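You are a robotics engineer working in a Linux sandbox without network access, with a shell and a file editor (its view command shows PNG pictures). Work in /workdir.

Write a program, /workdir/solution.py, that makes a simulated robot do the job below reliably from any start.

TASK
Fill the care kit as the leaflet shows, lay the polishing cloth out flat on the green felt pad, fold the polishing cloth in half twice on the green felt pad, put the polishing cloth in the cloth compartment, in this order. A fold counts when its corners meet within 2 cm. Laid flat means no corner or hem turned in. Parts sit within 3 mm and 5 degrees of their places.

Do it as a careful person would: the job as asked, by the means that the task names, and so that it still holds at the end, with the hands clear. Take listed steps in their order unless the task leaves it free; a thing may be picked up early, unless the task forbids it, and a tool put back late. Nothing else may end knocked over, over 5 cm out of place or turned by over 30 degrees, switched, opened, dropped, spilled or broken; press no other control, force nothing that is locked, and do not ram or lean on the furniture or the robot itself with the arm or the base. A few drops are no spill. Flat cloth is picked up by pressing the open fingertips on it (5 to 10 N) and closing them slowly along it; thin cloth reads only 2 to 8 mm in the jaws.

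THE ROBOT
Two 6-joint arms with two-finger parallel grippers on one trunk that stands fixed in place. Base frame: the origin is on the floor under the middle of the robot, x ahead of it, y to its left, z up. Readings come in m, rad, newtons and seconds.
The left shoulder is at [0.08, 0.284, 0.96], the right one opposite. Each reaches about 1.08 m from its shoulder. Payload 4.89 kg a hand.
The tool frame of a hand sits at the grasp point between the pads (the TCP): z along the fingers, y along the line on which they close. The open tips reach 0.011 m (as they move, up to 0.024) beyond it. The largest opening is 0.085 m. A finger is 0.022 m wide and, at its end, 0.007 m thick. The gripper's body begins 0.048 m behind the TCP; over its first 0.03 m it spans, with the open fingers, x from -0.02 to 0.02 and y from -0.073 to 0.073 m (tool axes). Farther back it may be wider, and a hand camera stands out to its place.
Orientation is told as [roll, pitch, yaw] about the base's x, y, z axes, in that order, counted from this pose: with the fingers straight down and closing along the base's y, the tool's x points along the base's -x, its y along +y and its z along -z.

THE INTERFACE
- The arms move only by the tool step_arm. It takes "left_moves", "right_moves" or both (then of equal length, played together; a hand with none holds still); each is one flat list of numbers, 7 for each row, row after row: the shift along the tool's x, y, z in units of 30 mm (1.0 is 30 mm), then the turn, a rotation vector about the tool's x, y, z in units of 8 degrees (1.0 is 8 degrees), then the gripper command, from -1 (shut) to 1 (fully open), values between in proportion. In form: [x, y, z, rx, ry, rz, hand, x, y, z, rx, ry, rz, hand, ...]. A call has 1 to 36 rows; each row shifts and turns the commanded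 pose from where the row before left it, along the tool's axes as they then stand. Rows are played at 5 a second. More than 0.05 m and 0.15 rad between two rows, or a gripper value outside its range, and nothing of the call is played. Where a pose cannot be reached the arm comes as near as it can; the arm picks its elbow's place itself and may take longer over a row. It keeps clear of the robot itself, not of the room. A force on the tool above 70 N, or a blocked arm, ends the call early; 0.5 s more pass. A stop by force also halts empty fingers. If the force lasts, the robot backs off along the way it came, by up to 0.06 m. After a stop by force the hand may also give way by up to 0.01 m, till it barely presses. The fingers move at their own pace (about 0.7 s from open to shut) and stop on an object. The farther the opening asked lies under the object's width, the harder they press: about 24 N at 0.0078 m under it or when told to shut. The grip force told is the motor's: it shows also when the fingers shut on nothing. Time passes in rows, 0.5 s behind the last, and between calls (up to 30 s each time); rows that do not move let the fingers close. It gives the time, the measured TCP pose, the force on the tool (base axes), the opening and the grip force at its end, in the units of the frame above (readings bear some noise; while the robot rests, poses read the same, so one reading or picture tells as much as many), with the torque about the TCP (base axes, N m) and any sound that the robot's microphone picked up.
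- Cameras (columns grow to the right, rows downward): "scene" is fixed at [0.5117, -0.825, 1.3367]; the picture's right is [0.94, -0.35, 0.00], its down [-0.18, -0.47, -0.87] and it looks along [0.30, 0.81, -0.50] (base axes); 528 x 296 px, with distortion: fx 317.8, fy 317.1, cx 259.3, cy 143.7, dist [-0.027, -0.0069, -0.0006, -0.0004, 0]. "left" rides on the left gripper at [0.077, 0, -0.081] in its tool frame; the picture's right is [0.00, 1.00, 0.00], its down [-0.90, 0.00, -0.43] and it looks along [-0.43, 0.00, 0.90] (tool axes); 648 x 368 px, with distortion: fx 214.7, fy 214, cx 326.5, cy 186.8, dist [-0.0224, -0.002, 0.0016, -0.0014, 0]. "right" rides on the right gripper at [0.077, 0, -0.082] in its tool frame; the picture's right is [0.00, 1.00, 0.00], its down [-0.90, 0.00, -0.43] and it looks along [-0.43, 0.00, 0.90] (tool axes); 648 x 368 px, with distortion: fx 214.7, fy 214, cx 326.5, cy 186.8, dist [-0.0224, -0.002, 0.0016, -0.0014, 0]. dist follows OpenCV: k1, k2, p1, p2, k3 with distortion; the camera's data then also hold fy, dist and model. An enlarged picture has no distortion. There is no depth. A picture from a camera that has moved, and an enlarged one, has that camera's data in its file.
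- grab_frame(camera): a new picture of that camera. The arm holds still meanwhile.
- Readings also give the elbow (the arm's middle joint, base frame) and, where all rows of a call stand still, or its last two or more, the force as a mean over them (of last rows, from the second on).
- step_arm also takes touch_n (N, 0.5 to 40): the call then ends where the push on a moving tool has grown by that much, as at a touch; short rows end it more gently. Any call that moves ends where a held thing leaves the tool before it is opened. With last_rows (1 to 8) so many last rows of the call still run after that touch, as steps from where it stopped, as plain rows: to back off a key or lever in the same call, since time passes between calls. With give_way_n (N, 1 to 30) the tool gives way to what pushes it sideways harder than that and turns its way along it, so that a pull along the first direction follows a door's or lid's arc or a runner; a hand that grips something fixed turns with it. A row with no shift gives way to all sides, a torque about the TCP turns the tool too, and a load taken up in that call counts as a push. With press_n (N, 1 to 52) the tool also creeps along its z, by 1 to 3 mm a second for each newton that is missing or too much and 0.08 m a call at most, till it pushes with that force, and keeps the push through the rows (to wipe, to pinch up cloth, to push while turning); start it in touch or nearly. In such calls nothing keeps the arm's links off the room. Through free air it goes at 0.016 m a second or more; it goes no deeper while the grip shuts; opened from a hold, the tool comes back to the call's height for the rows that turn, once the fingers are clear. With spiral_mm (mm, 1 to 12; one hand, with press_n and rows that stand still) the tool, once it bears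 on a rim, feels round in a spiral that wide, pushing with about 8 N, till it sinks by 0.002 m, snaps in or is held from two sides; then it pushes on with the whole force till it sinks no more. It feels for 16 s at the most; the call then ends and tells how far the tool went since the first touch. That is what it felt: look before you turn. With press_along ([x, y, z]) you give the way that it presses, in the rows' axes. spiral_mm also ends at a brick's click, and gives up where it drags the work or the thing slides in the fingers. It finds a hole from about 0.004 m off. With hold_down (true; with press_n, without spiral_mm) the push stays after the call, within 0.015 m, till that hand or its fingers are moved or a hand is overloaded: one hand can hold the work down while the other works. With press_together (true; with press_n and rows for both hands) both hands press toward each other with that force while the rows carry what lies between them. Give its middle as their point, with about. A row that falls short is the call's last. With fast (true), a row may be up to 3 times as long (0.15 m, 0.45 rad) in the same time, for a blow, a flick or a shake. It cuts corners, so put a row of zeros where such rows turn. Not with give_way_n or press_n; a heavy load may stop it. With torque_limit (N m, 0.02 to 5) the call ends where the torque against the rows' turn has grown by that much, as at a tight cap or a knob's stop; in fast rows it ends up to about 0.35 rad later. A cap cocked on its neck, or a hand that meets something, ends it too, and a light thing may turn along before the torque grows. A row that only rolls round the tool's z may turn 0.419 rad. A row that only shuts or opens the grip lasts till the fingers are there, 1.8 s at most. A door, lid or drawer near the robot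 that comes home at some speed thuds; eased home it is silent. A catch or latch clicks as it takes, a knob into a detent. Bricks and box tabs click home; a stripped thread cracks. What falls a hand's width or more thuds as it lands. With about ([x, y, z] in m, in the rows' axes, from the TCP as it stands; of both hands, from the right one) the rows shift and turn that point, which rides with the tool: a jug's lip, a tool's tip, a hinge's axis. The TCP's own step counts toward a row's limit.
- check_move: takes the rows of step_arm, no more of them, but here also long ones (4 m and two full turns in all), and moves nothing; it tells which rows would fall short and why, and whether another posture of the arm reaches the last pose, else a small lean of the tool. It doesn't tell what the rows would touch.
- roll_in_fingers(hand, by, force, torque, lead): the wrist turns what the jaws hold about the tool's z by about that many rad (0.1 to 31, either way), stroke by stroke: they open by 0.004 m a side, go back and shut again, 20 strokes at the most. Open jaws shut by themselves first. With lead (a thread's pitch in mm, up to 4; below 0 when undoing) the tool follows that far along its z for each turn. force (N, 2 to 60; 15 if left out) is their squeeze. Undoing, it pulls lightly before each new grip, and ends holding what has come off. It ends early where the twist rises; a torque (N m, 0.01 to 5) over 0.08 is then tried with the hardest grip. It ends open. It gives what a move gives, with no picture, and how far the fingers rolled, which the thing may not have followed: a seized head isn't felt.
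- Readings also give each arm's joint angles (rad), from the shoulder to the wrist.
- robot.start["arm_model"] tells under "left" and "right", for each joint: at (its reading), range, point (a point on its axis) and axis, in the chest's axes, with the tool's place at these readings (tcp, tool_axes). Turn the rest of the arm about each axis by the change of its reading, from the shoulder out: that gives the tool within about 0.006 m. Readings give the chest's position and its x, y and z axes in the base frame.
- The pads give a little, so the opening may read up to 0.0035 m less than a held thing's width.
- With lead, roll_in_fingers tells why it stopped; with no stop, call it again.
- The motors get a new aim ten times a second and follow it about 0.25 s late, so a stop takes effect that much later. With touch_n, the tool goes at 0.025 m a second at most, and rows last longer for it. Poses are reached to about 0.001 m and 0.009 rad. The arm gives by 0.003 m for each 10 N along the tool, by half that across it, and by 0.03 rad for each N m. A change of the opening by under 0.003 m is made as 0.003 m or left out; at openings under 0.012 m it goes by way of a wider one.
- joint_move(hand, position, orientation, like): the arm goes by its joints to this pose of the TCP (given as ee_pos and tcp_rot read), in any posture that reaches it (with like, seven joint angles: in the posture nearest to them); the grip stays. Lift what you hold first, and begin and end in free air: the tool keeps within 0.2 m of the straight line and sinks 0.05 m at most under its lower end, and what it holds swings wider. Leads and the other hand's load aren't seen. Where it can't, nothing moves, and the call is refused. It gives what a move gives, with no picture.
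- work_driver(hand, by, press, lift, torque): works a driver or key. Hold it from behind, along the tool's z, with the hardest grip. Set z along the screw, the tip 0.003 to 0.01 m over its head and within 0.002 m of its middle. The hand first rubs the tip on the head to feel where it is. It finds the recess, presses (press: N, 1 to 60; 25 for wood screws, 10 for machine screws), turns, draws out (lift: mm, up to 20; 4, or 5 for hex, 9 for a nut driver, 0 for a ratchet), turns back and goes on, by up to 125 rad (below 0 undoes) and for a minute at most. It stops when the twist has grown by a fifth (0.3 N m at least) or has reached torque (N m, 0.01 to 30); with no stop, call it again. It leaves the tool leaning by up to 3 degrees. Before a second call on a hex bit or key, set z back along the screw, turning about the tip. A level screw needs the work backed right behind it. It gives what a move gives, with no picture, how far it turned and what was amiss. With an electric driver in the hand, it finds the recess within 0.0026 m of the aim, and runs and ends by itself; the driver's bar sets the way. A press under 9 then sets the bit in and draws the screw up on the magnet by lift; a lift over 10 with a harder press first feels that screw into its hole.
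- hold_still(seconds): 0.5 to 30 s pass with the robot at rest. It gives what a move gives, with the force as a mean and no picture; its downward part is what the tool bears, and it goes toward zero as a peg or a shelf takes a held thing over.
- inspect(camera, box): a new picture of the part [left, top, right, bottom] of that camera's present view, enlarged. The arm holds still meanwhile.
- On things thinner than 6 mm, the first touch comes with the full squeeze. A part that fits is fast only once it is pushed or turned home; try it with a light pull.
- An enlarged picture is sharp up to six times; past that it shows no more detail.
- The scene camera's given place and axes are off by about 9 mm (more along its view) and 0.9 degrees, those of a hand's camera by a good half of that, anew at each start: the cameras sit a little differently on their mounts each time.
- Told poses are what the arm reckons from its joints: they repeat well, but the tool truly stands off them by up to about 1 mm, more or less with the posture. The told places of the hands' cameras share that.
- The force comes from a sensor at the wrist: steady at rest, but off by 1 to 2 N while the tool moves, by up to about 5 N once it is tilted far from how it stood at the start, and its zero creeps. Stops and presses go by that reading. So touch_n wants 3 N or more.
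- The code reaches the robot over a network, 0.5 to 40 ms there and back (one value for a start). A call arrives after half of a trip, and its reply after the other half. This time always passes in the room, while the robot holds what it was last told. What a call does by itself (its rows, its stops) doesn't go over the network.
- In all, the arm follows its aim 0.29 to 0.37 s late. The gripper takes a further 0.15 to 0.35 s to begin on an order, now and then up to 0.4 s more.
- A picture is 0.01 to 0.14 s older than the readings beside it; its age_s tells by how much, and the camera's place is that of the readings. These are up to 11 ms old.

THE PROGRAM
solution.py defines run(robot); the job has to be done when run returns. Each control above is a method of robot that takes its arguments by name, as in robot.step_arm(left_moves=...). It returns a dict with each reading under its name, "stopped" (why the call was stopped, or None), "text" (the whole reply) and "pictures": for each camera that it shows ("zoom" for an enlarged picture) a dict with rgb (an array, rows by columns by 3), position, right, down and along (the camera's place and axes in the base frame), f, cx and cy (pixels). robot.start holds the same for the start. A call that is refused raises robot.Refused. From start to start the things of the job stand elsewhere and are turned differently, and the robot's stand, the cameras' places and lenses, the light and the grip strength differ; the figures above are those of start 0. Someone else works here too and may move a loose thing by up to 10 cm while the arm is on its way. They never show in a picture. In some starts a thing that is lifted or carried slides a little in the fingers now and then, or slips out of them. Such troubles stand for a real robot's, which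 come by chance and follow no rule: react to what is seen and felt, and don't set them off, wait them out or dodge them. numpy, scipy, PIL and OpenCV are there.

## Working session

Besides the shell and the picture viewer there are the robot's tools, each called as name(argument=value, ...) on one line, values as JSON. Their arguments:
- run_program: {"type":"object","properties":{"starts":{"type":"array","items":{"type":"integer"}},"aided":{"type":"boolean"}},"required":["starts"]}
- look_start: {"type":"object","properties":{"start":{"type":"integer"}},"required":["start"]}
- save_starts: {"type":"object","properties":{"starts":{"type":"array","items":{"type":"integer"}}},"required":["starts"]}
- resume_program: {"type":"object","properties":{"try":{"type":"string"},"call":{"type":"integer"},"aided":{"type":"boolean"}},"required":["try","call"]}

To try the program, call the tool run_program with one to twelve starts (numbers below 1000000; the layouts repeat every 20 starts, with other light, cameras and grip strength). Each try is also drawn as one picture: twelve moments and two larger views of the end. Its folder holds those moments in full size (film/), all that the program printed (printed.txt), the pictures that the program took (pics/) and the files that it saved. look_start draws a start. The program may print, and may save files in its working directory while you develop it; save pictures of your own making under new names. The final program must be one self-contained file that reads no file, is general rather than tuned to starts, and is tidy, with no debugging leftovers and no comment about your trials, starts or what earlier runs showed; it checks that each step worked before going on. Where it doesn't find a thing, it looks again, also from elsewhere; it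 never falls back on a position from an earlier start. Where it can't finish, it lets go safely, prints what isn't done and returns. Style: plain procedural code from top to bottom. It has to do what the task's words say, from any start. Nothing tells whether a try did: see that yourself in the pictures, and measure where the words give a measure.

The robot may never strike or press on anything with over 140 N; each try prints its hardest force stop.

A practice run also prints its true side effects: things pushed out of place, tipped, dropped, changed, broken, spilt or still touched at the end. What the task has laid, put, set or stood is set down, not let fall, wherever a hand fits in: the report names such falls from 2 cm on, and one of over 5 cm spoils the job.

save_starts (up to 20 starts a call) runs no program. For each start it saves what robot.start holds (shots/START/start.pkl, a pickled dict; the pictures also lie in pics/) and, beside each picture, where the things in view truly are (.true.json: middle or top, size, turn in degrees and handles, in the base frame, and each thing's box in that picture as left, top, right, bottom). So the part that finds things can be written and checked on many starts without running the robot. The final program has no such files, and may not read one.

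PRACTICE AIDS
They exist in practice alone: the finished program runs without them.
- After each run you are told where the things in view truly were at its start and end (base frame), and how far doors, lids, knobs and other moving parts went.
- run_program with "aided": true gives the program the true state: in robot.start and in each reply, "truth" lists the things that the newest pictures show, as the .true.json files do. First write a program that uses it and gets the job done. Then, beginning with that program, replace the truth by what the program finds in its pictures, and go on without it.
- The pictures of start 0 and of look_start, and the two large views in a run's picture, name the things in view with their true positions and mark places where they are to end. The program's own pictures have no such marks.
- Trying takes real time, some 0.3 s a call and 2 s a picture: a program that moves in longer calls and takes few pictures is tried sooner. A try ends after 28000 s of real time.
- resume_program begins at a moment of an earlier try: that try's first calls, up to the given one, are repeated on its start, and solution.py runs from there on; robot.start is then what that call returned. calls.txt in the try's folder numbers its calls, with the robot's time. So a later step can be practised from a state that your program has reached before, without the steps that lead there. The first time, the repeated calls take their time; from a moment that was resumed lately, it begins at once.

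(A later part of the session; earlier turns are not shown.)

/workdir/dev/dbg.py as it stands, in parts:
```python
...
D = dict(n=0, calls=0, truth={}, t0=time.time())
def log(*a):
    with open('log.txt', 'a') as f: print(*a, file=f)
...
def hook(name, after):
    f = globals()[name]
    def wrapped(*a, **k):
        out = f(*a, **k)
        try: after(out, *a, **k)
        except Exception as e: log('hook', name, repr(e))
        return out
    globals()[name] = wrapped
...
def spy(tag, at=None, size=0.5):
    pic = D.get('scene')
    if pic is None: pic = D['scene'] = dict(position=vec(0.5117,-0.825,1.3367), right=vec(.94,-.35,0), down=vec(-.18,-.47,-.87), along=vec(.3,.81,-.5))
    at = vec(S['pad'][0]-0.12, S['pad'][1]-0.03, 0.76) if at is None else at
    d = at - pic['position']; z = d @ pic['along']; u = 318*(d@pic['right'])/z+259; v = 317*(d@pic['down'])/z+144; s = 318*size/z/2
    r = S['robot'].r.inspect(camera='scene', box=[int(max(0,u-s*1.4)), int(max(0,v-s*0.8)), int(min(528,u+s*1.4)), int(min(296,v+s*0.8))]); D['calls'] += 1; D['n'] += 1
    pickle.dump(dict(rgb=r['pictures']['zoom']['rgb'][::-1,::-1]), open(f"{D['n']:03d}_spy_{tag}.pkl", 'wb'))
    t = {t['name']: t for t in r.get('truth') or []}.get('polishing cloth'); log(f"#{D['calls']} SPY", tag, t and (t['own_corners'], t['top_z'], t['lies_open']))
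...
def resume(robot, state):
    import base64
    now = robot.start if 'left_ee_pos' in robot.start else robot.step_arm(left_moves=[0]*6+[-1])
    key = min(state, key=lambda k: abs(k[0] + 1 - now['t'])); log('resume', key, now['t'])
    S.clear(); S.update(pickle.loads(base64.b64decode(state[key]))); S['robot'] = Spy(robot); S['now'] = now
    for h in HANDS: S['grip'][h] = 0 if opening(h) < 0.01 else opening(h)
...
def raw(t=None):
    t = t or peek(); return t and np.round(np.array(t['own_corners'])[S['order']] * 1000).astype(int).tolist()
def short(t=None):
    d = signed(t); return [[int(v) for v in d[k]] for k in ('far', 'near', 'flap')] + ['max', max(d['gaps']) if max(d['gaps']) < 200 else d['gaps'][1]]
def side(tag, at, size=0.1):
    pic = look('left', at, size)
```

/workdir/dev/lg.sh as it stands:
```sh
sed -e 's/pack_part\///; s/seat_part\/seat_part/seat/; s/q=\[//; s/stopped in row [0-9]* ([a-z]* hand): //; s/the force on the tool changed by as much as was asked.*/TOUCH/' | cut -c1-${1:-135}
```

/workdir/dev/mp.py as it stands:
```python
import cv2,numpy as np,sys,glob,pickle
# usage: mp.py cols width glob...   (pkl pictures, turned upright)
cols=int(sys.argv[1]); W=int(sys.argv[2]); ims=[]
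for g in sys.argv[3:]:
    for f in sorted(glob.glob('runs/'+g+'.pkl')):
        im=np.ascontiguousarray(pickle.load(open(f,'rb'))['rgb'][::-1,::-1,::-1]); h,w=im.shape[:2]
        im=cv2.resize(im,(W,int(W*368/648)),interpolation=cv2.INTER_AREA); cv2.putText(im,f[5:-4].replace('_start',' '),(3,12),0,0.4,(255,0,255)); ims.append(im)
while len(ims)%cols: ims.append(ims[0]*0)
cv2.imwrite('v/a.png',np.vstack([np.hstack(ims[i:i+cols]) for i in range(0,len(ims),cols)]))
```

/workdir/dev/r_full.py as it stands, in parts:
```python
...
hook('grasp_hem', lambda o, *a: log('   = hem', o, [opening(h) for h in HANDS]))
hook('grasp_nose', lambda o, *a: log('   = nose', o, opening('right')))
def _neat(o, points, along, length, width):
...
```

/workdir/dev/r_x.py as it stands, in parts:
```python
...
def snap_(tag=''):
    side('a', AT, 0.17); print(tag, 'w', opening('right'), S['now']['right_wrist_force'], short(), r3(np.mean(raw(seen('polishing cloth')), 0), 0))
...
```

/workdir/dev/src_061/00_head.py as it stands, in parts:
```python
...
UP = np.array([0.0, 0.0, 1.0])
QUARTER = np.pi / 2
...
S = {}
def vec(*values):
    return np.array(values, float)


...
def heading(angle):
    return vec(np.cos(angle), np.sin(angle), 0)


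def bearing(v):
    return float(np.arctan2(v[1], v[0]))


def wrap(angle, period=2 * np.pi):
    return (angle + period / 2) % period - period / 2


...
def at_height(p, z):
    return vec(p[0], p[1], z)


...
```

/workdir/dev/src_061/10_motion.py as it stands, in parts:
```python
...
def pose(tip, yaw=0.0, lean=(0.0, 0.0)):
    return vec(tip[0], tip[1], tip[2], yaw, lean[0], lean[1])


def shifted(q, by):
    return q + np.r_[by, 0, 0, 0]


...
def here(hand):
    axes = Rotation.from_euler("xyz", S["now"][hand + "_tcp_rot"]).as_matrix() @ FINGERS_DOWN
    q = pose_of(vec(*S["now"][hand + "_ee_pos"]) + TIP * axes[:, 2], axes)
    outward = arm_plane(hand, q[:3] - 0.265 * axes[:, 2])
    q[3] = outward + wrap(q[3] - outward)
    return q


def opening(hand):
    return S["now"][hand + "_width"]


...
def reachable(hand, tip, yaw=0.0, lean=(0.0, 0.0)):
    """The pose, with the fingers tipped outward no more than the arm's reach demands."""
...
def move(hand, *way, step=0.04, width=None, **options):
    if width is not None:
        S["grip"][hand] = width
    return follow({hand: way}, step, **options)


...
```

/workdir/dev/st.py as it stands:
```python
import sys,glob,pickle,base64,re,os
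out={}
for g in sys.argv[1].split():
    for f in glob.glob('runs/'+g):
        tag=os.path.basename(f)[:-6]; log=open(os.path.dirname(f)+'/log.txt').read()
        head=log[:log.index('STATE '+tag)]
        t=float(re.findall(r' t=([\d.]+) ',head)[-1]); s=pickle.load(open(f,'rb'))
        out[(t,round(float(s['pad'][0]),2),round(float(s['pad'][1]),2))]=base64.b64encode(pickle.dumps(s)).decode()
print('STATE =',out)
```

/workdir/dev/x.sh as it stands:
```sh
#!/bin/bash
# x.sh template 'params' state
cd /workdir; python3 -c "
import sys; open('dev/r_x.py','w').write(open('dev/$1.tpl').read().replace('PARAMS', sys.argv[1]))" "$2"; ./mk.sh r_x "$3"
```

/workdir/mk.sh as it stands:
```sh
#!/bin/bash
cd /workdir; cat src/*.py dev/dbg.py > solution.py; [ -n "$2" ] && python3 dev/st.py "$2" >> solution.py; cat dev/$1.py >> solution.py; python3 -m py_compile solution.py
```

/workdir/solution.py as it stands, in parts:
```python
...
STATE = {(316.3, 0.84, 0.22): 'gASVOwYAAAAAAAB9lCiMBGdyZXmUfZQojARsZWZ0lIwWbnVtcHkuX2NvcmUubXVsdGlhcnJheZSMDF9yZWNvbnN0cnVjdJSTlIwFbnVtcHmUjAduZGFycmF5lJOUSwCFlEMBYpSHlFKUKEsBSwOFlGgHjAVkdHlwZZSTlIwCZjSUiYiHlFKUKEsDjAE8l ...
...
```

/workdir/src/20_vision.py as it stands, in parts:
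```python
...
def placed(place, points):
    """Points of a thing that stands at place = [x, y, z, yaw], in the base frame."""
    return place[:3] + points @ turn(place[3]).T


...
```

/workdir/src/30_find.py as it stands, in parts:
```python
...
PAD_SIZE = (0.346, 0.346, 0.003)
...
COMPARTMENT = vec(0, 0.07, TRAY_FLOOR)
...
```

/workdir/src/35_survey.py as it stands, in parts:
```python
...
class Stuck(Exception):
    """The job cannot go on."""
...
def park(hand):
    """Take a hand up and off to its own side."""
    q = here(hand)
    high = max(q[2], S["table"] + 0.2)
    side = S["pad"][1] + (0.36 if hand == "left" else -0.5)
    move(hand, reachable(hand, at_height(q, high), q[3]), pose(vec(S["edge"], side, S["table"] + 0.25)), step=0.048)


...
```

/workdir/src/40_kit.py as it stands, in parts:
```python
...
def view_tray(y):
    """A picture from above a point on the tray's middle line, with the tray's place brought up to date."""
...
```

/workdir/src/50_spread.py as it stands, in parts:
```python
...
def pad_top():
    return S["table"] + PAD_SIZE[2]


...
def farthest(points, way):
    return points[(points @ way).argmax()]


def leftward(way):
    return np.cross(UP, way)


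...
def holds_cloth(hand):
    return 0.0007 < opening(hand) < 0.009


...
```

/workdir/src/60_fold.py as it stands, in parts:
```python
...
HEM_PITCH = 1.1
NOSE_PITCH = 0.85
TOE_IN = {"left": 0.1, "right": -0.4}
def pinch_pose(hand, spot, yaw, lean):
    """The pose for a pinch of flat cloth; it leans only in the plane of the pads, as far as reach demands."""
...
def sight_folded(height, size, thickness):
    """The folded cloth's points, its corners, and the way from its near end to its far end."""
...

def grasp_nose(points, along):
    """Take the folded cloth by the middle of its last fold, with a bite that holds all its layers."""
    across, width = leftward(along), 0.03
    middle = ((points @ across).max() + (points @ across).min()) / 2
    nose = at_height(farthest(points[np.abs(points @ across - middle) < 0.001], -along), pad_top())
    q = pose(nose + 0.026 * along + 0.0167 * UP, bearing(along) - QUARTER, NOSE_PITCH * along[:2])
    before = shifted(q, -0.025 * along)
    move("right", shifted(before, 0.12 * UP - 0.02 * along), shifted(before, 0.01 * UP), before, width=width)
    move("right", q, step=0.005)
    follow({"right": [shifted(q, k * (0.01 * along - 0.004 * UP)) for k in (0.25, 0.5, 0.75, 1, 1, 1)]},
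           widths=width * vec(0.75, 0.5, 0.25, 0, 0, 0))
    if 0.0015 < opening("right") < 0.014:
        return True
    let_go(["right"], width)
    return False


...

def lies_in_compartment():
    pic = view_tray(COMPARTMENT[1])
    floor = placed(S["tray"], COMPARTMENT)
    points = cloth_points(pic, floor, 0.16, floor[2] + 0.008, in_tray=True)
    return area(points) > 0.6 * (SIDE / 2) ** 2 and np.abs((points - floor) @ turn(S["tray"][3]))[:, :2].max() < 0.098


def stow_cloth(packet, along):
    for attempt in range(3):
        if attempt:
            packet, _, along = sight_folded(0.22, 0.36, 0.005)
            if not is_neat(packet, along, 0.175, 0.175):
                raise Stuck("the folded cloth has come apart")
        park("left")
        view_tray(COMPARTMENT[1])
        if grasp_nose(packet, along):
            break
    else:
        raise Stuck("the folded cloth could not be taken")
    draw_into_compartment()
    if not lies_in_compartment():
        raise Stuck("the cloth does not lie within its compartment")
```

resume_program(try="062_start80", call=180, aided=true)

```text
start 80: the program ran to its end; ended at 342 s after 14 calls; force stops 0; side effects: polishing cloth is still touched; picture: runs/068_start80/film.png
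truly, at the start (base frame, m): cork block middle [0.742, -0.123, 0.755], turned 178.0 degrees; wax tin middle [0.687, -0.008, 0.756], turned -85.0 degrees; wax brush middle [0.757, -0.22, 0.77], turned -63.0 degrees; oil bottle middle [0.757, -0.307, 0.786], turned -105.0 degrees; yellow wax stick middle [0.7, -0.277, 0.771], turned -88.0 degrees; red wax stick middle [0.686, -0.15, 0.771], turned 168.0 degrees; black wax stick middle [0.776, -0.425, 0.771], turned 149.0 degrees; polishing cloth middle [0.948, 0.533, 0.757], its own corners [[0.846, 0.575, 0.741], [0.845, 0.498, 0.75], [1.034, 0.529, 0.741], [0.968, 0.628, 0.742]], 30% lying open; green felt pad top [0.845, 0.215, 0.743], turned -90.0 degrees; cloth compartment top [0.912, -0.1, 0.746], turned -90.0 degrees
truly, at the end (base frame, m): cork block middle [0.882, -0.237, 0.761], turned 90.0 degrees; wax tin middle [0.969, -0.239, 0.762], turned -84.0 degrees; wax brush middle [0.971, -0.302, 0.776], turned -63.0 degrees; oil bottle middle [0.915, -0.302, 0.792], turned -104.0 degrees; yellow wax stick middle [0.835, -0.28, 0.777], turned -88.0 degrees; red wax stick middle [0.835, -0.318, 0.777], turned 168.0 degrees; black wax stick middle [0.869, -0.299, 0.777], turned 149.0 degrees; polishing cloth middle [0.796, 0.125, 0.755], its own corners [[0.865, 0.191, 0.745], [0.864, 0.186, 0.744], [0.85, 0.193, 0.747], [0.872, 0.187, 0.746]], 23% lying open; green felt pad top [0.845, 0.215, 0.743], turned -90.0 degrees; cloth compartment top [0.912, -0.098, 0.746], turned -90.0 degrees; care kit tray middle [0.912, -0.168, 0.757], turned -90.0 degrees
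len 0.1461771188098907
[0.7712, 0.1227, 0.7432, 0.0209, 0.0, 0.0]
 w 0.0333 [-0.1, -0.6, -0.1] [[-1, 6, 0], [4, -1, -2], [8, 0, 1], 'max', 12] [911.0, 194.0, 744.0]
touch 0.7483003334988106
 w 0.0333 [-1.2, -1.0, 6.0] [[-1, 6, 0], [5, -2, 0], [5, 2, 2], 'max', 8] [909.0, 195.0, 745.0]
end w 0.0075 [0.0, -0.6, 10.7] [[0, 5, 1], [12, -3, -1], [2, 1, 2], 'max', 12] [908.0, 194.0, 746.0]
lifted w 0.0015 [0.6, -0.1, -0.3] [[1, 5, 1], [22, -6, -1], [-4, 2, 2], 'max', 23] [863.0, 189.0, 746.0]
```

```bash
cd /workdir; cat runs/068_start80/log.txt | dev/lg.sh 150 | tail -10; python3 dev/mp.py 4 450 '068_start80/*side'
```

```text
#5 t=327.6 v_along r 0.7726, 0.1219, 0.7667, 0.018, -0.0039, -0.0051] F=[-0.1, -0.6, -0.1] w=0.0333  
#6 PIC 002_side left
#7 t=329.7 v_along r 0.7716, 0.1224, 0.7483, 0.017, 0.005, 0.0001] F=[-0.7, -0.6, 2.8] w=0.0333  
#8 t=330.9 v_along r 0.7715, 0.1225, 0.7483, 0.017, 0.005, -0.0019] F=[-1.1, -0.6, 2.4] w=0.0333 TOUCH
#9 t=331.8 v_along r 0.7715, 0.1227, 0.7475, 0.017, -0.0001, 0.005] F=[-1.2, -1.0, 6.0] w=0.0333  
#10 PIC 003_side left
#11 t=340.2 v_along r 0.7723, 0.1231, 0.7476, 0.028, 0.0019, 0.0041] F=[0.0, -0.6, 10.7] w=0.0075  
#12 PIC 004_side left
#13 t=342.4  r 0.7313, 0.1219, 0.7848, 0.028, -0.002, -0.0001] F=[0.6, -0.1, -0.3] w=0.0015  
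#14 PIC 005_side left
```

View /workdir/v/a.png

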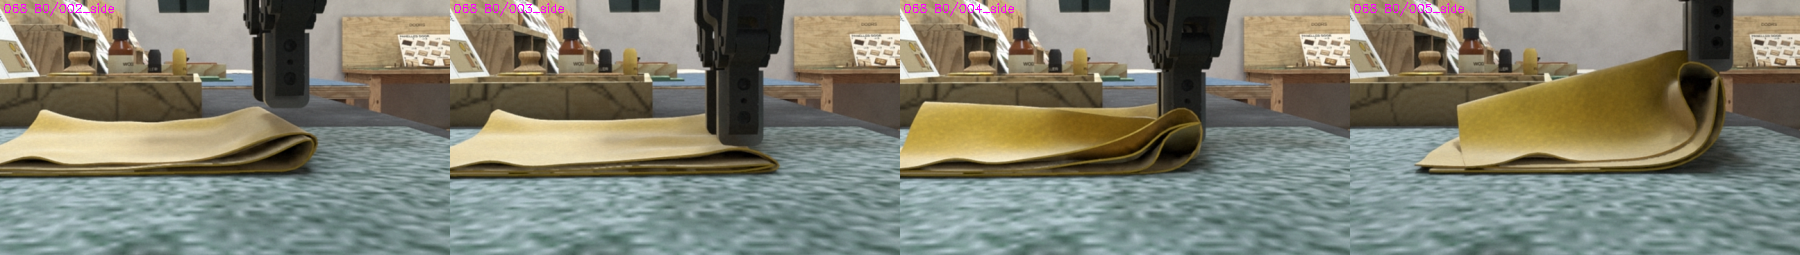

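```bash
cd /workdir && python3 - <<'E'
s=open('dev/x1.tpl').read()
s=s.replace('def run(robot):','''def v_drag(nose, along, inside, width, out):
    global AT
    q = pinch_pose('right', nose + inside * along, bearing(along), 0)
    move('right', reachable('right', q[:3] + 0.1 * UP, q[3], q[4:]), shifted(q, 0.02 * UP), width=width)
    move('right', shifted(q, 0.004 * UP), step=0.004)
    move('right', shifted(q, -0.01 * UP), step=0.002, touch_n=3); print('touch', here('right')[2]); q = shifted(q, (here('right')[2] - q[2] - 0.003) * UP); move('right', q); snap_()
    rim = S['pad'][0] - PAD_SIZE[0] / 2
    move('left', shifted(here('left'), vec(rim - q[0], 0, 0))); AT = AT + vec(rim - q[0], 0, 0)
    def at(x, dz=0): return pose(vec(x, q[1], q[2] + dz), 0)
    move('right', at(rim + 0.012), step=0.008); snap_()
    move('right', at(rim - 0.004), at(rim - 0.012, -0.003), at(rim - 0.016, -0.003), step=0.004); snap_()
    move('right', at(S['edge'] - out, -0.003), step=0.004); snap_()
    move('right', at(S['edge'] - out, 0.06), step=0.01); snap_()
    raise SystemExit
def run(robot):''').replace("    PARAMS\n","    try: PARAMS\n    except SystemExit: return\n")
open('dev/x1.tpl','w').write(s)
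E
dev/x.sh x1 'v_drag(nose, along, 0.006, 0.04, 0.004)' 062_start80/packet.state
```

```text
(no output)
```

resume_program(try="062_start80", call=180, aided=true)

```text
start 80: the program ran to its end; ended at 342 s after 18 calls; force stops 0; side effects: none; picture: runs/069_start80/film.png
truly, at the start (base frame, m): cork block middle [0.742, -0.123, 0.755], turned 178.0 degrees; wax tin middle [0.687, -0.008, 0.756], turned -85.0 degrees; wax brush middle [0.757, -0.22, 0.77], turned -63.0 degrees; oil bottle middle [0.757, -0.307, 0.786], turned -105.0 degrees; yellow wax stick middle [0.7, -0.277, 0.771], turned -88.0 degrees; red wax stick middle [0.686, -0.15, 0.771], turned 168.0 degrees; black wax stick middle [0.776, -0.425, 0.771], turned 149.0 degrees; polishing cloth middle [0.948, 0.533, 0.757], its own corners [[0.846, 0.575, 0.741], [0.845, 0.498, 0.75], [1.034, 0.529, 0.741], [0.968, 0.628, 0.742]], 30% lying open; green felt pad top [0.845, 0.215, 0.743], turned -90.0 degrees; cloth compartment top [0.912, -0.1, 0.746], turned -90.0 degrees
truly, at the end (base frame, m): cork block middle [0.882, -0.237, 0.761], turned 90.0 degrees; wax tin middle [0.969, -0.239, 0.762], turned -84.0 degrees; wax brush middle [0.971, -0.302, 0.776], turned -63.0 degrees; oil bottle middle [0.915, -0.302, 0.792], turned -104.0 degrees; yellow wax stick middle [0.835, -0.28, 0.777], turned -88.0 degrees; red wax stick middle [0.835, -0.318, 0.777], turned 168.0 degrees; black wax stick middle [0.869, -0.299, 0.777], turned 149.0 degrees; polishing cloth middle [0.711, 0.122, 0.745], its own corners [[0.781, 0.193, 0.744], [0.782, 0.187, 0.744], [0.773, 0.195, 0.747], [0.784, 0.189, 0.746]], 25% lying open; green felt pad top [0.845, 0.215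, 0.743], turned -90.0 degrees; cloth compartment top [0.912, -0.098, 0.746], turned -90.0 degrees; care kit tray middle [0.912, -0.168, 0.757], turned -90.0 degrees
touch 0.7477001034999224
 w 0.0405 [-0.9, -0.7, 5.3] [[-1, 6, 0], [4, -2, -1], [6, 1, 2], 'max', 10] [910.0, 194.0, 745.0]
 w 0.0405 [3.7, 0.3, 6.9] [[0, 5, 0], [8, -3, -1], [-1, 1, 2], 'max', 9] [830.0, 189.0, 745.0]
 w 0.0411 [1.1, -1.5, 12.8] [[0, 6, 0], [10, -6, -1], [-3, 1, 2], 'max', 12] [796.0, 188.0, 745.0]
 w 0.0411 [3.1, -0.1, 12.8] [[0, 6, 0], [11, -6, -1], [-4, 1, 2], 'max', 13] [782.0, 190.0, 745.0]
 w 0.0399 [0.1, -0.3, 0.1] [[-1, 6, 0], [11, -6, -1], [-3, 2, 2], 'max', 13] [780.0, 191.0, 745.0]
```

```bash
cd /workdir; cat runs/069_start80/log.txt | dev/lg.sh 150 | grep " r " | tail -10; python3 dev/mp.py 3 500 '069_start80/*side'
```

```text
#1 t=317.5 sight_folded/park r 0.6431, -0.2845, 0.9903, 0.004, 0.0, 0.0] F=[0.5, -0.1, 0.4] w=0.03  
#5 t=327.6 v_drag r 0.7789, 0.1176, 0.7626, 0.018, 0.0011, -0.005] F=[0.0, -0.6, 0.2] w=0.0399  
#6 t=329.0 v_drag r 0.7776, 0.1181, 0.7479, 0.016, -0.003, 0.002] F=[-1.0, 0.4, 2.4] w=0.0405  
#7 t=330.3 v_drag r 0.7773, 0.1182, 0.7477, 0.018, -0.003, -0.0001] F=[-0.3, 0.1, 2.6] w=0.0405 TOUCH
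#8 t=331.2 v_drag r 0.7772, 0.1181, 0.7471, 0.023, 0.003, 0.0021] F=[-0.9, -0.7, 5.3] w=0.0405  
#11 t=335.6 v_drag r 0.6862, 0.1183, 0.7461, 0.003, 0.009, 0.003] F=[3.7, 0.3, 6.9] w=0.0405  
#13 t=338.4 v_drag r 0.6544, 0.119, 0.7433, -0.005, 0.002, -0.003] F=[1.1, -1.5, 12.8] w=0.0411  
#15 t=340.0 v_drag r 0.6404, 0.1185, 0.7424, 0.003, 0.002, 0.003] F=[3.1, -0.1, 12.8] w=0.0411  
#17 t=342.1 v_drag r 0.6375, 0.1175, 0.7976, 0.003, -0.011, -0.002] F=[0.1, -0.3, 0.1] w=0.0399  
```

View /workdir/v/a.png

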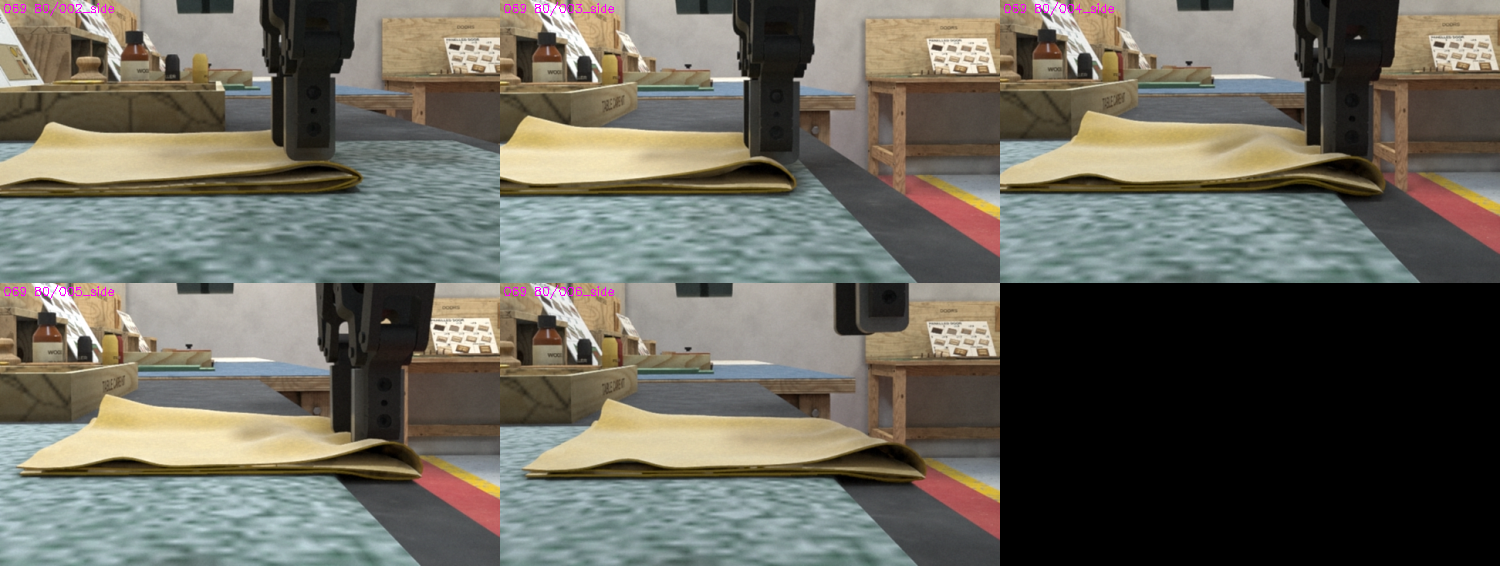

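```bash
cd /workdir
python3 - <<'E'
s=open('src/60_fold.py').read()
a=s.index('def grasp_nose'); b=s.index('def lies_in_compartment')
s=s[:a]+'''def slide_to_edge(points, along):
    """Press the packet's last fold into a crease and draw it by that till it juts out over the table's edge.

    The crease ties the top layer to the bottom one, so that the layers do not slide on each other.
    Returns the y at which it juts out.
    """
    across = leftward(along)
    middle = ((points @ across).max() + (points @ across).min()) / 2
    spot = farthest(points[np.abs(points @ across - middle) < 0.001], -along) + 0.012 * along
    rim = placed(S["pad"], vec(-PAD_SIZE[0] / 2, spot[1] - S["pad"][1], 0))[0]

    def level(x):
        return np.interp(x, (rim - 0.012, rim - 0.004), (S["table"] + 0.0005, pad_top()))

    q = pinch_pose("right", at_height(spot, level(spot[0])), bearing(along), 0)
    move("right", reachable("right", q[:3] + 0.1 * UP, q[3], q[4:]), shifted(q, 0.025 * UP), width=0.04)
    move("right", shifted(q, 0.005 * UP), step=0.004)
    move("right", shifted(q, -0.01 * UP), step=0.002, touch_n=3)
    height, last = here("right")[2] - 0.003 - level(q[0]), S["edge"] - 0.005
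    way = [pose(vec(x, q[1], level(x) + height)) for x in (rim + 0.012, rim - 0.004, rim - 0.012, last) if x < q[0]]
    move("right", shifted(here("right"), -0.003 * UP), *way, step=0.006)
    move("right", shifted(here("right"), 0.06 * UP), step=0.015)
    return q[1]


def grasp_crease(y):
    """Take the crease that juts out by its faces; the lower finger comes up under it as the jaws shut."""
    def jaws(gap, ahead, height):
        lower = vec(S["edge"] + ahead, y, S["table"] + height)
        return pose(lower + gap / 2 * vec(np.cos(CREASE_PITCH), 0, np.sin(CREASE_PITCH)), -QUARTER, (CREASE_PITCH, 0))

    way_in = [pose(vec(S["edge"] - 0.04, y, S["table"] + 0.09), -QUARTER, (0.8, 0)),
              jaws(0.048, -0.045, -0.022), jaws(0.048, -0.02, -0.022), jaws(0.048, -0.004, -0.022)]
    closing = [(0.04, -0.004, -0.014), (0.032, -0.004, -0.007), (0.024, -0.004, -0.002),
               (0.016, -0.004, 0), (0.008, -0.004, 0.001)] + [(0, -0.004, 0.003)] * 3
    if move("right", *way_in, step=0.025, width=0.048):
        follow({"right": [jaws(*stage) for stage in closing]}, 0.02, [stage[0] for stage in closing])
        if holds_cloth("right"):
            return True
    move("right", *way_in[::-1], step=0.025, width=0.048)
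    return False


def lay_in_compartment():
    """Lift the held packet till it hangs, and draw it over the tray's wall, which keeps its layers together."""
    ahead = heading(wrap(S["tray"][3], np.pi))
    left, floor, q = leftward(ahead), placed(S["tray"], COMPARTMENT), here("right")

    def at(y, height, pitch):
        return reachable("right", floor + y * left + height * UP, bearing(ahead), pitch * left[:2])

    peel = [pose(q[:3] + (x, 0, z), -QUARTER, (pitch, 0)) for x, z, pitch in ((0, 0.04, 1.0), (0.03, 0.1, 0.6), (0.08, 0.18, 0.1))]
    move("right", *peel, at(0.13, 0.19, 0), step=0.02)
    move("right", at(0.125, 0.145, 0), at(0.08, 0.135, 0.2), at(0.02, 0.09, 0.5), at(-0.03, 0.045, 0.5), at(-0.058, 0.018, 0.4),
         step=0.014)
    q = shifted(here("right"), 0.005 * left)
    follow({"right": [q, q, shifted(q, 0.03 * UP - 0.012 * left), shifted(q, 0.1 * UP - 0.02 * left)]}, 0.015, [0.022] * 4)


'''+s[b:s.index('def stow_cloth')]+'''def stow_cloth(packet, along):
    park("left")
    view_tray(COMPARTMENT[1])
    for _ in range(3):
        if len(packet) and grasp_crease(slide_to_edge(packet, along)):
            break
        packet, _, along = sight_folded(0.22, 0.36, 0.005)
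        park("left")
    else:
        raise Stuck("the folded cloth could not be taken")
    lay_in_compartment()
    if not lies_in_compartment():
        raise Stuck("the cloth does not lie within its compartment")
'''
s=s.replace('NOSE_PITCH = 0.85','CREASE_PITCH = 1.2')
open('src/60_fold.py','w').write(s)
s=open('dev/r_full.py').read()
s=s.replace("hook('grasp_nose', lambda o, *a: log('   = nose', o, opening('right')))","hook('grasp_crease', lambda o, *a: log('   = crease', o, opening('right')))")
open('dev/r_full.py','w').write(s)
open('dev/x2.tpl','w').write('''
_follow = follow
def follow(ways, *a, **k):
    out = _follow(ways, *a, **k); w = [f.name for f in traceback.extract_stack()]
    if 'right' in ways and D.get('on'):
        if 'grasp_crease' in w: side('a', vec(S['edge'] + 0.02, here('right')[1], 0.745), 0.17); print('grasp', opening('right'), short())
        if 'lay_in_compartment' in w: spy('lay', here('right')[:3] - 0.05 * UP, 0.25); print('lay', opening('right'), raw())
    return out
def run(robot):
    resume(robot, STATE); PARAMS
    p, c, along = sight_folded(0.22, 0.36, 0.005); print(short())
    move('left', pose(vec(S['edge'] + 0.05, c[1][1] + 0.08, 0.81), -1.57, (0, -1.1))); D['on'] = 1
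    if grasp_crease(slide_to_edge(p, along)):
        park('left'); lay_in_compartment(); print(lies_in_compartment(), short())
''')
E
dev/x.sh x2 'pass' 062_start80/packet.state
```

```text
(no output)
```

resume_program(try="062_start80", call=180, aided=true)

```text
start 80: the program ran to its end; ended at 365 s after 25 calls; force stops 0; side effects: none; picture: runs/070_start80/film.png
truly, at the start (base frame, m): cork block middle [0.742, -0.123, 0.755], turned 178.0 degrees; wax tin middle [0.687, -0.008, 0.756], turned -85.0 degrees; wax brush middle [0.757, -0.22, 0.77], turned -63.0 degrees; oil bottle middle [0.757, -0.307, 0.786], turned -105.0 degrees; yellow wax stick middle [0.7, -0.277, 0.771], turned -88.0 degrees; red wax stick middle [0.686, -0.15, 0.771], turned 168.0 degrees; black wax stick middle [0.776, -0.425, 0.771], turned 149.0 degrees; polishing cloth middle [0.948, 0.533, 0.757], its own corners [[0.846, 0.575, 0.741], [0.845, 0.498, 0.75], [1.034, 0.529, 0.741], [0.968, 0.628, 0.742]], 30% lying open; green felt pad top [0.845, 0.215, 0.743], turned -90.0 degrees; cloth compartment top [0.912, -0.1, 0.746], turned -90.0 degrees
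truly, at the end (base frame, m): cork block middle [0.882, -0.237, 0.761], turned 90.0 degrees; wax tin middle [0.969, -0.239, 0.762], turned -84.0 degrees; wax brush middle [0.971, -0.302, 0.776], turned -63.0 degrees; oil bottle middle [0.915, -0.302, 0.792], turned -104.0 degrees; yellow wax stick middle [0.835, -0.28, 0.777], turned -88.0 degrees; red wax stick middle [0.835, -0.318, 0.777], turned 168.0 degrees; black wax stick middle [0.869, -0.299, 0.777], turned 149.0 degrees; polishing cloth middle [0.912, -0.099, 0.749], its own corners [[0.853, -0.022, 0.747], [0.859, -0.027, 0.747], [0.837, -0.03, 0.749], [0.84, -0.026, 0.747]], 28% lying open; green felt pad top [0.845, 0.215, 0.743], turned -90.0 degrees; cloth compartment top [0.912, -0.098, 0.746], turned -90.0 degrees; care kit tray middle [0.912, -0.168, 0.757], turned -90.0 degrees; leaflet middle [1.145, -0.18, 0.873], turned -94.0 degrees
[[-1, 6, 0], [4, -1, -2], [8, 0, 1], 'max', 12]
grasp 0.048 [[0, 5, 0], [10, -5, 0], [-3, 1, 2], 'max', 11]
grasp 0.0033 [[0, 6, 0], [9, -6, 0], [-2, 1, 2], 'max', 11]
lay 0.0027 [[888, 49, 780], [885, 53, 783], [878, 58, 790], [892, 43, 786]]
lay 0.0027 [[853, -22, 747], [840, -26, 747], [837, -30, 749], [859, -27, 747]]
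lay 0.0219 [[853, -22, 747], [840, -26, 747], [837, -30, 749], [859, -27, 747]]
True [[-6, 5, 0], [3, 4, -2], [-18, -4, 1], 'max', 22]
```

```bash
cd /workdir; cat runs/070_start80/log.txt | dev/lg.sh 150 | grep " r " | tail -14; python3 dev/mp.py 3 500 '070_start80/00[2-9]*'
```

```text
#1 t=317.5 sight_folded/park r 0.6431, -0.2845, 0.9903, 0.004, 0.0, 0.0] F=[0.4, -0.2, 0.4] w=0.03  
#5 t=326.7 slide_to_edge r 0.7854, 0.1178, 0.7666, 0.017, 0.0031, -0.0049] F=[0.1, -0.3, 0.6] w=0.0399  
#6 t=328.3 slide_to_edge r 0.7833, 0.1182, 0.7491, 0.026, -0.002, -0.0001] F=[-1.3, -0.6, 2.2] w=0.0405  
#7 t=329.6 slide_to_edge r 0.7822, 0.1182, 0.7482, 0.026, -0.002, -0.0001] F=[-0.8, -0.1, 1.7] w=0.0405 TOUCH
#8 t=335.7 slide_to_edge r 0.6391, 0.119, 0.7435, -0.0, 0.0, 0.004] F=[1.6, 0.5, 3.3] w=0.0405  
#9 t=337.4 slide_to_edge r 0.6383, 0.1185, 0.8023, -0.0, -0.002, 0.004] F=[0.0, -0.3, -0.8] w=0.0399  
#10 t=342.9 grasp_crease r 0.6484, 0.1181, 0.7403, -1.5696, 1.201, -0.0012] F=[-1.9, 0.0, 1.4] w=0.048  
#12 t=345.2 grasp_crease r 0.6393, 0.1193, 0.7437, -1.5744, 1.201, 0.0021] F=[-1.2, 0.2, 3.2] w=0.0033  
#15 t=355.9 lay_in_compartment r 0.9114, 0.0335, 0.9366, -0.0035, 0.3008, 0.1561] F=[0.0, 0.4, 1.2] w=0.0027  
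#18 t=361.0 lay_in_compartment r 0.9134, -0.1559, 0.764, 0.009, -0.0036, 0.398] F=[0.1, -1.1, 1.8] w=0.0027  
#21 t=363.8 lay_in_compartment r 0.9131, -0.1701, 0.8636, 0.007, -0.0028, 0.398] F=[0.6, -0.4, 1.9] w=0.0219  
#24 t=365.2 view_tray/look_down r 0.9231, -0.0973, 0.9301, -0.0067, 0.1495, 0.0566] F=[0.2, -0.5, -0.1] w=0.0  
```

View /workdir/v/a.png

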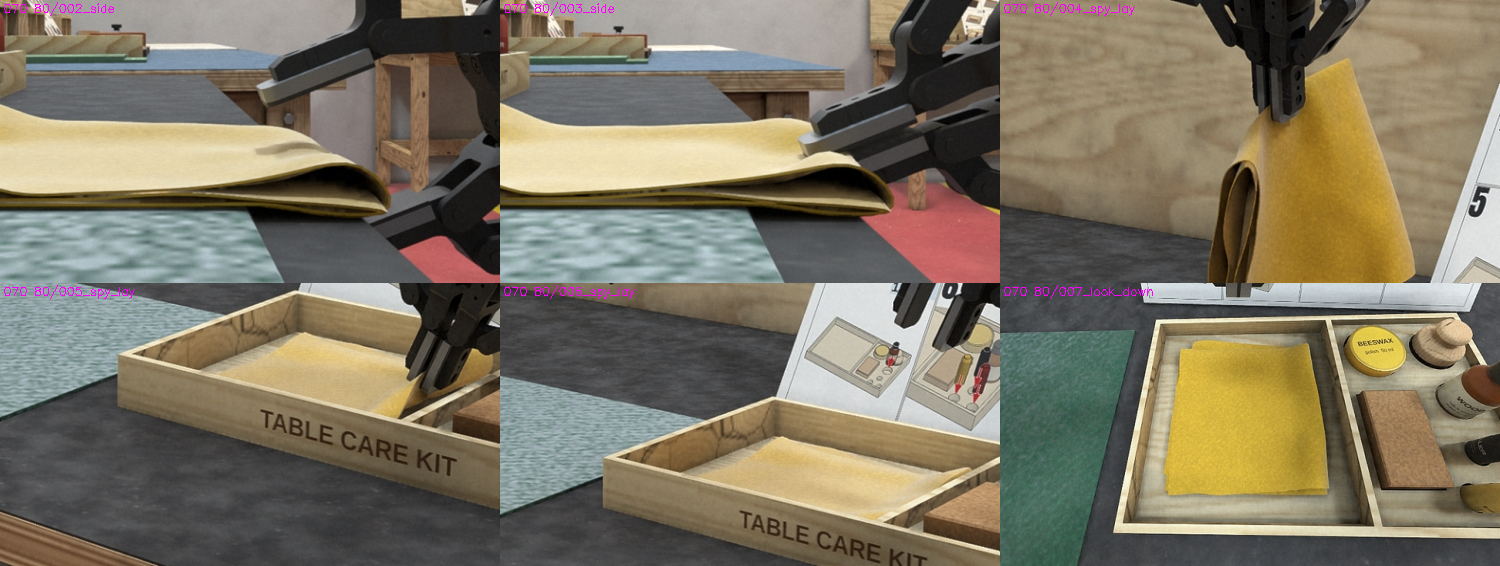

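```bash
cd /workdir; ls; wc -l src/*.py; cat mk.sh; cat src/00_head.py src/10_motion.py
```

```text
__pycache__
dev
mk.sh
mont.py
pics
runs
shots
solution.py
src
stack.py
start0
tab.py
v
   47 src/00_head.py
  152 src/10_motion.py
  266 src/20_vision.py
  219 src/30_find.py
  103 src/35_survey.py
  243 src/40_kit.py
  208 src/50_spread.py
  277 src/60_fold.py
   34 src/70_run.py
 1549 total
#!/bin/bash
cd /workdir; cat src/*.py dev/dbg.py > solution.py; [ -n "$2" ] && python3 dev/st.py "$2" >> solution.py; cat dev/$1.py >> solution.py; python3 -m py_compile solution.py
"""Fill the care kit, lay the polishing cloth flat, fold it twice and put it in its compartment."""
import cv2
import numpy as np
from scipy import ndimage
from scipy.spatial import ConvexHull
from scipy.spatial.transform import Rotation

HANDS = ("left", "right")
UP = np.array([0.0, 0.0, 1.0])
QUARTER = np.pi / 2

# What the robot knows at the moment: last readings, grip commands, camera corrections, things found.
S = {}


def vec(*values):
    return np.array(values, float)


def unit(v):
    return v / (np.linalg.norm(v) + 1e-12)


def heading(angle):
    return vec(np.cos(angle), np.sin(angle), 0)


def bearing(v):
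    return float(np.arctan2(v[1], v[0]))


def wrap(angle, period=2 * np.pi):
    return (angle + period / 2) % period - period / 2


def turn(angle):
    return Rotation.from_rotvec([0, 0, angle]).as_matrix()


def at_height(p, z):
    return vec(p[0], p[1], z)


def apart(a, b):
    return float(np.hypot(a[0] - b[0], a[1] - b[1]))


# ---------------------------------------------------------------- moving the arms
#
# A pose is [x, y, z, yaw, lean x, lean y]: the place of the shut fingertips, the turn of the hand
# about its fingers, and the way in which the fingers are tipped from straight down (rad).

FINGERS_DOWN = np.diag([-1.0, 1.0, -1.0])
TIP = 0.023
WIDEST = 0.085
LONGEST_STRETCH = 0.80


def pose(tip, yaw=0.0, lean=(0.0, 0.0)):
    return vec(tip[0], tip[1], tip[2], yaw, lean[0], lean[1])


def shifted(q, by):
    return q + np.r_[by, 0, 0, 0]


def tool_axes(q):
    return Rotation.from_rotvec([q[5], -q[4], 0]).as_matrix() @ turn(q[3]) @ FINGERS_DOWN


def tip_shortfall(width):
    """How far open fingertips stay behind the place of shut ones."""
    return 0.013 * (width / WIDEST) ** 2.7


def finger_boxes(width):
    """One finger and its half of the gripper's body, as boxes in the tool's axes, from the shut tip."""
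    end, half = -tip_shortfall(width), width / 2
    return [((-0.011, half, end - 0.012), (0.011, half + 0.008, end)),
            ((-0.011, half, end - 0.039), (0.011, half + 0.013, end - 0.012)),
            ((-0.014, half, end - 0.057), (0.014, half + 0.027, end - 0.036)),
            ((-0.020, 0.4 * half + 0.003, -0.087), (0.020, 0.5 * half + 0.053, end - 0.058)),
            ((-0.020, 0.0, -0.100), (0.020, 0.047, -0.071))]


def pose_of(tip, axes):
    lean = unit(axes[:2, 2]) * np.arccos(np.clip(-axes[2, 2], -1, 1))
    return pose(tip, bearing((tool_axes(pose(tip, 0, lean)) @ FINGERS_DOWN).T @ -axes[:, 0]), lean)


def here(hand):
    axes = Rotation.from_euler("xyz", S["now"][hand + "_tcp_rot"]).as_matrix() @ FINGERS_DOWN
    q = pose_of(vec(*S["now"][hand + "_ee_pos"]) + TIP * axes[:, 2], axes)
    outward = arm_plane(hand, q[:3] - 0.265 * axes[:, 2])
    q[3] = outward + wrap(q[3] - outward)
    return q


def opening(hand):
    return S["now"][hand + "_width"]


def arm_plane(hand, wrist):
    """Bearing of the plane in which the arm bends when its wrist is at this point."""
    out = wrist - S["base"][hand]
    side = 0.134 if hand == "left" else -0.134
    return bearing(out) + np.arcsin(np.clip(side / np.hypot(out[0], out[1]), -1, 1))


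def stretch(hand, q):
    """Distance that upper arm and forearm have to span for a pose."""
    along = tool_axes(q)[:, 2]
    wrist = q[:3] - 0.265 * along
    across = heading(arm_plane(hand, wrist) + QUARTER)
    span = wrist - 0.1 * unit(np.cross(along, across)) - S["base"][hand]
    return np.linalg.norm(span - across * (span @ across))


def reachable(hand, tip, yaw=0.0, lean=(0.0, 0.0)):
    """The pose, with the fingers tipped outward no more than the arm's reach demands."""
    outward = unit((tip - S["base"][hand])[:2])
    for extra in np.arange(0, 1.0, 0.02):
        q = pose(tip, yaw, np.add(lean, extra * outward))
        if stretch(hand, q) < LONGEST_STRETCH:
            break
    return q


def rows_between(a, b, count, width):
    rows = []
    points = [a + (b - a) * k / count for k in range(count + 1)]
    for p, q in zip(points, points[1:]):
        was, will = tool_axes(p), tool_axes(q)
        shift = was.T @ (q[:3] - TIP * will[:, 2] - p[:3] + TIP * was[:, 2])
        spin = Rotation.from_matrix(was.T @ will).as_rotvec()
        grip = np.clip(2 * width / WIDEST - 1, -1, 1)
        rows.append([float(v) for v in (*shift / 0.03, *spin / np.radians(8), grip)])
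    return rows


def follow(ways, step=0.04, widths=None, **options):
    """Play poses for one hand or, in step, for both. Returns whether the last ones were reached."""
    rows = {hand: [] for hand in ways}
    last = {hand: here(hand) for hand in ways}
    for k in range(len(next(iter(ways.values())))):
        count = 1
        for hand, way in ways.items():
            change = way[k] - last[hand]
            turning = abs(change[3]) + np.linalg.norm(change[4:])
            count = max(count, np.ceil(np.linalg.norm(change[:3]) / step), np.ceil(turning / 0.14))
        for hand, way in ways.items():
            if widths is not None:
                S["grip"][hand] = widths[k]
            rows[hand] += rows_between(last[hand], way[k], int(count), S["grip"][hand])
            last[hand] = way[k]
    for first in range(0, len(next(iter(rows.values()))), 36):
        moves = {hand + "_moves": sum(rows[hand][first:first + 36], []) for hand in ways}
        S["now"] = S["robot"].step_arm(**moves, **options)
        if S["now"]["stopped"] or "reach" in S["now"]["text"] or "would meet" in S["now"]["text"]:
            break
    return not S["now"]["stopped"] and all(
        np.linalg.norm(here(hand)[:3] - last[hand][:3]) < 0.012 for hand in ways)


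def move(hand, *way, step=0.04, width=None, **options):
    if width is not None:
        S["grip"][hand] = width
    return follow({hand: way}, step, **options)


def settle(hand, q):
    """Take out what the arm still lags behind a pose."""
    if np.linalg.norm(here(hand)[:3] - q[:3]) > 0.0014:
        move(hand, q)


def set_grip(hands, width):
    follow({hand: [here(hand)] * 2 for hand in hands}, widths=[width] * 2)


def touched():
    return "as was asked" in (S["now"]["stopped"] or "")


def begin(robot):
    start = robot.start
    chest = vec(*start["chest position"])
    S.clear()
    S.update(robot=robot, now=start, grey={}, mount={}, grip={}, base={}, camera={})
    for hand in HANDS:
        S["mount"][hand] = np.zeros(6)
        S["grip"][hand] = opening(hand)
        S["base"][hand] = chest + start["arm_model"][hand]["point"][0]
        q, pic = here(hand), start["pictures"][hand]
        view = np.column_stack([pic["right"], pic["down"], pic["along"]])
        lens = {key: pic[key] for key in ("f", "fy", "cx", "cy", "dist") if key in pic}
        S["camera"][hand] = (tool_axes(q).T @ (pic["position"] - q[:3]), tool_axes(q).T @ view, lens, pic["rgb"].shape)
```

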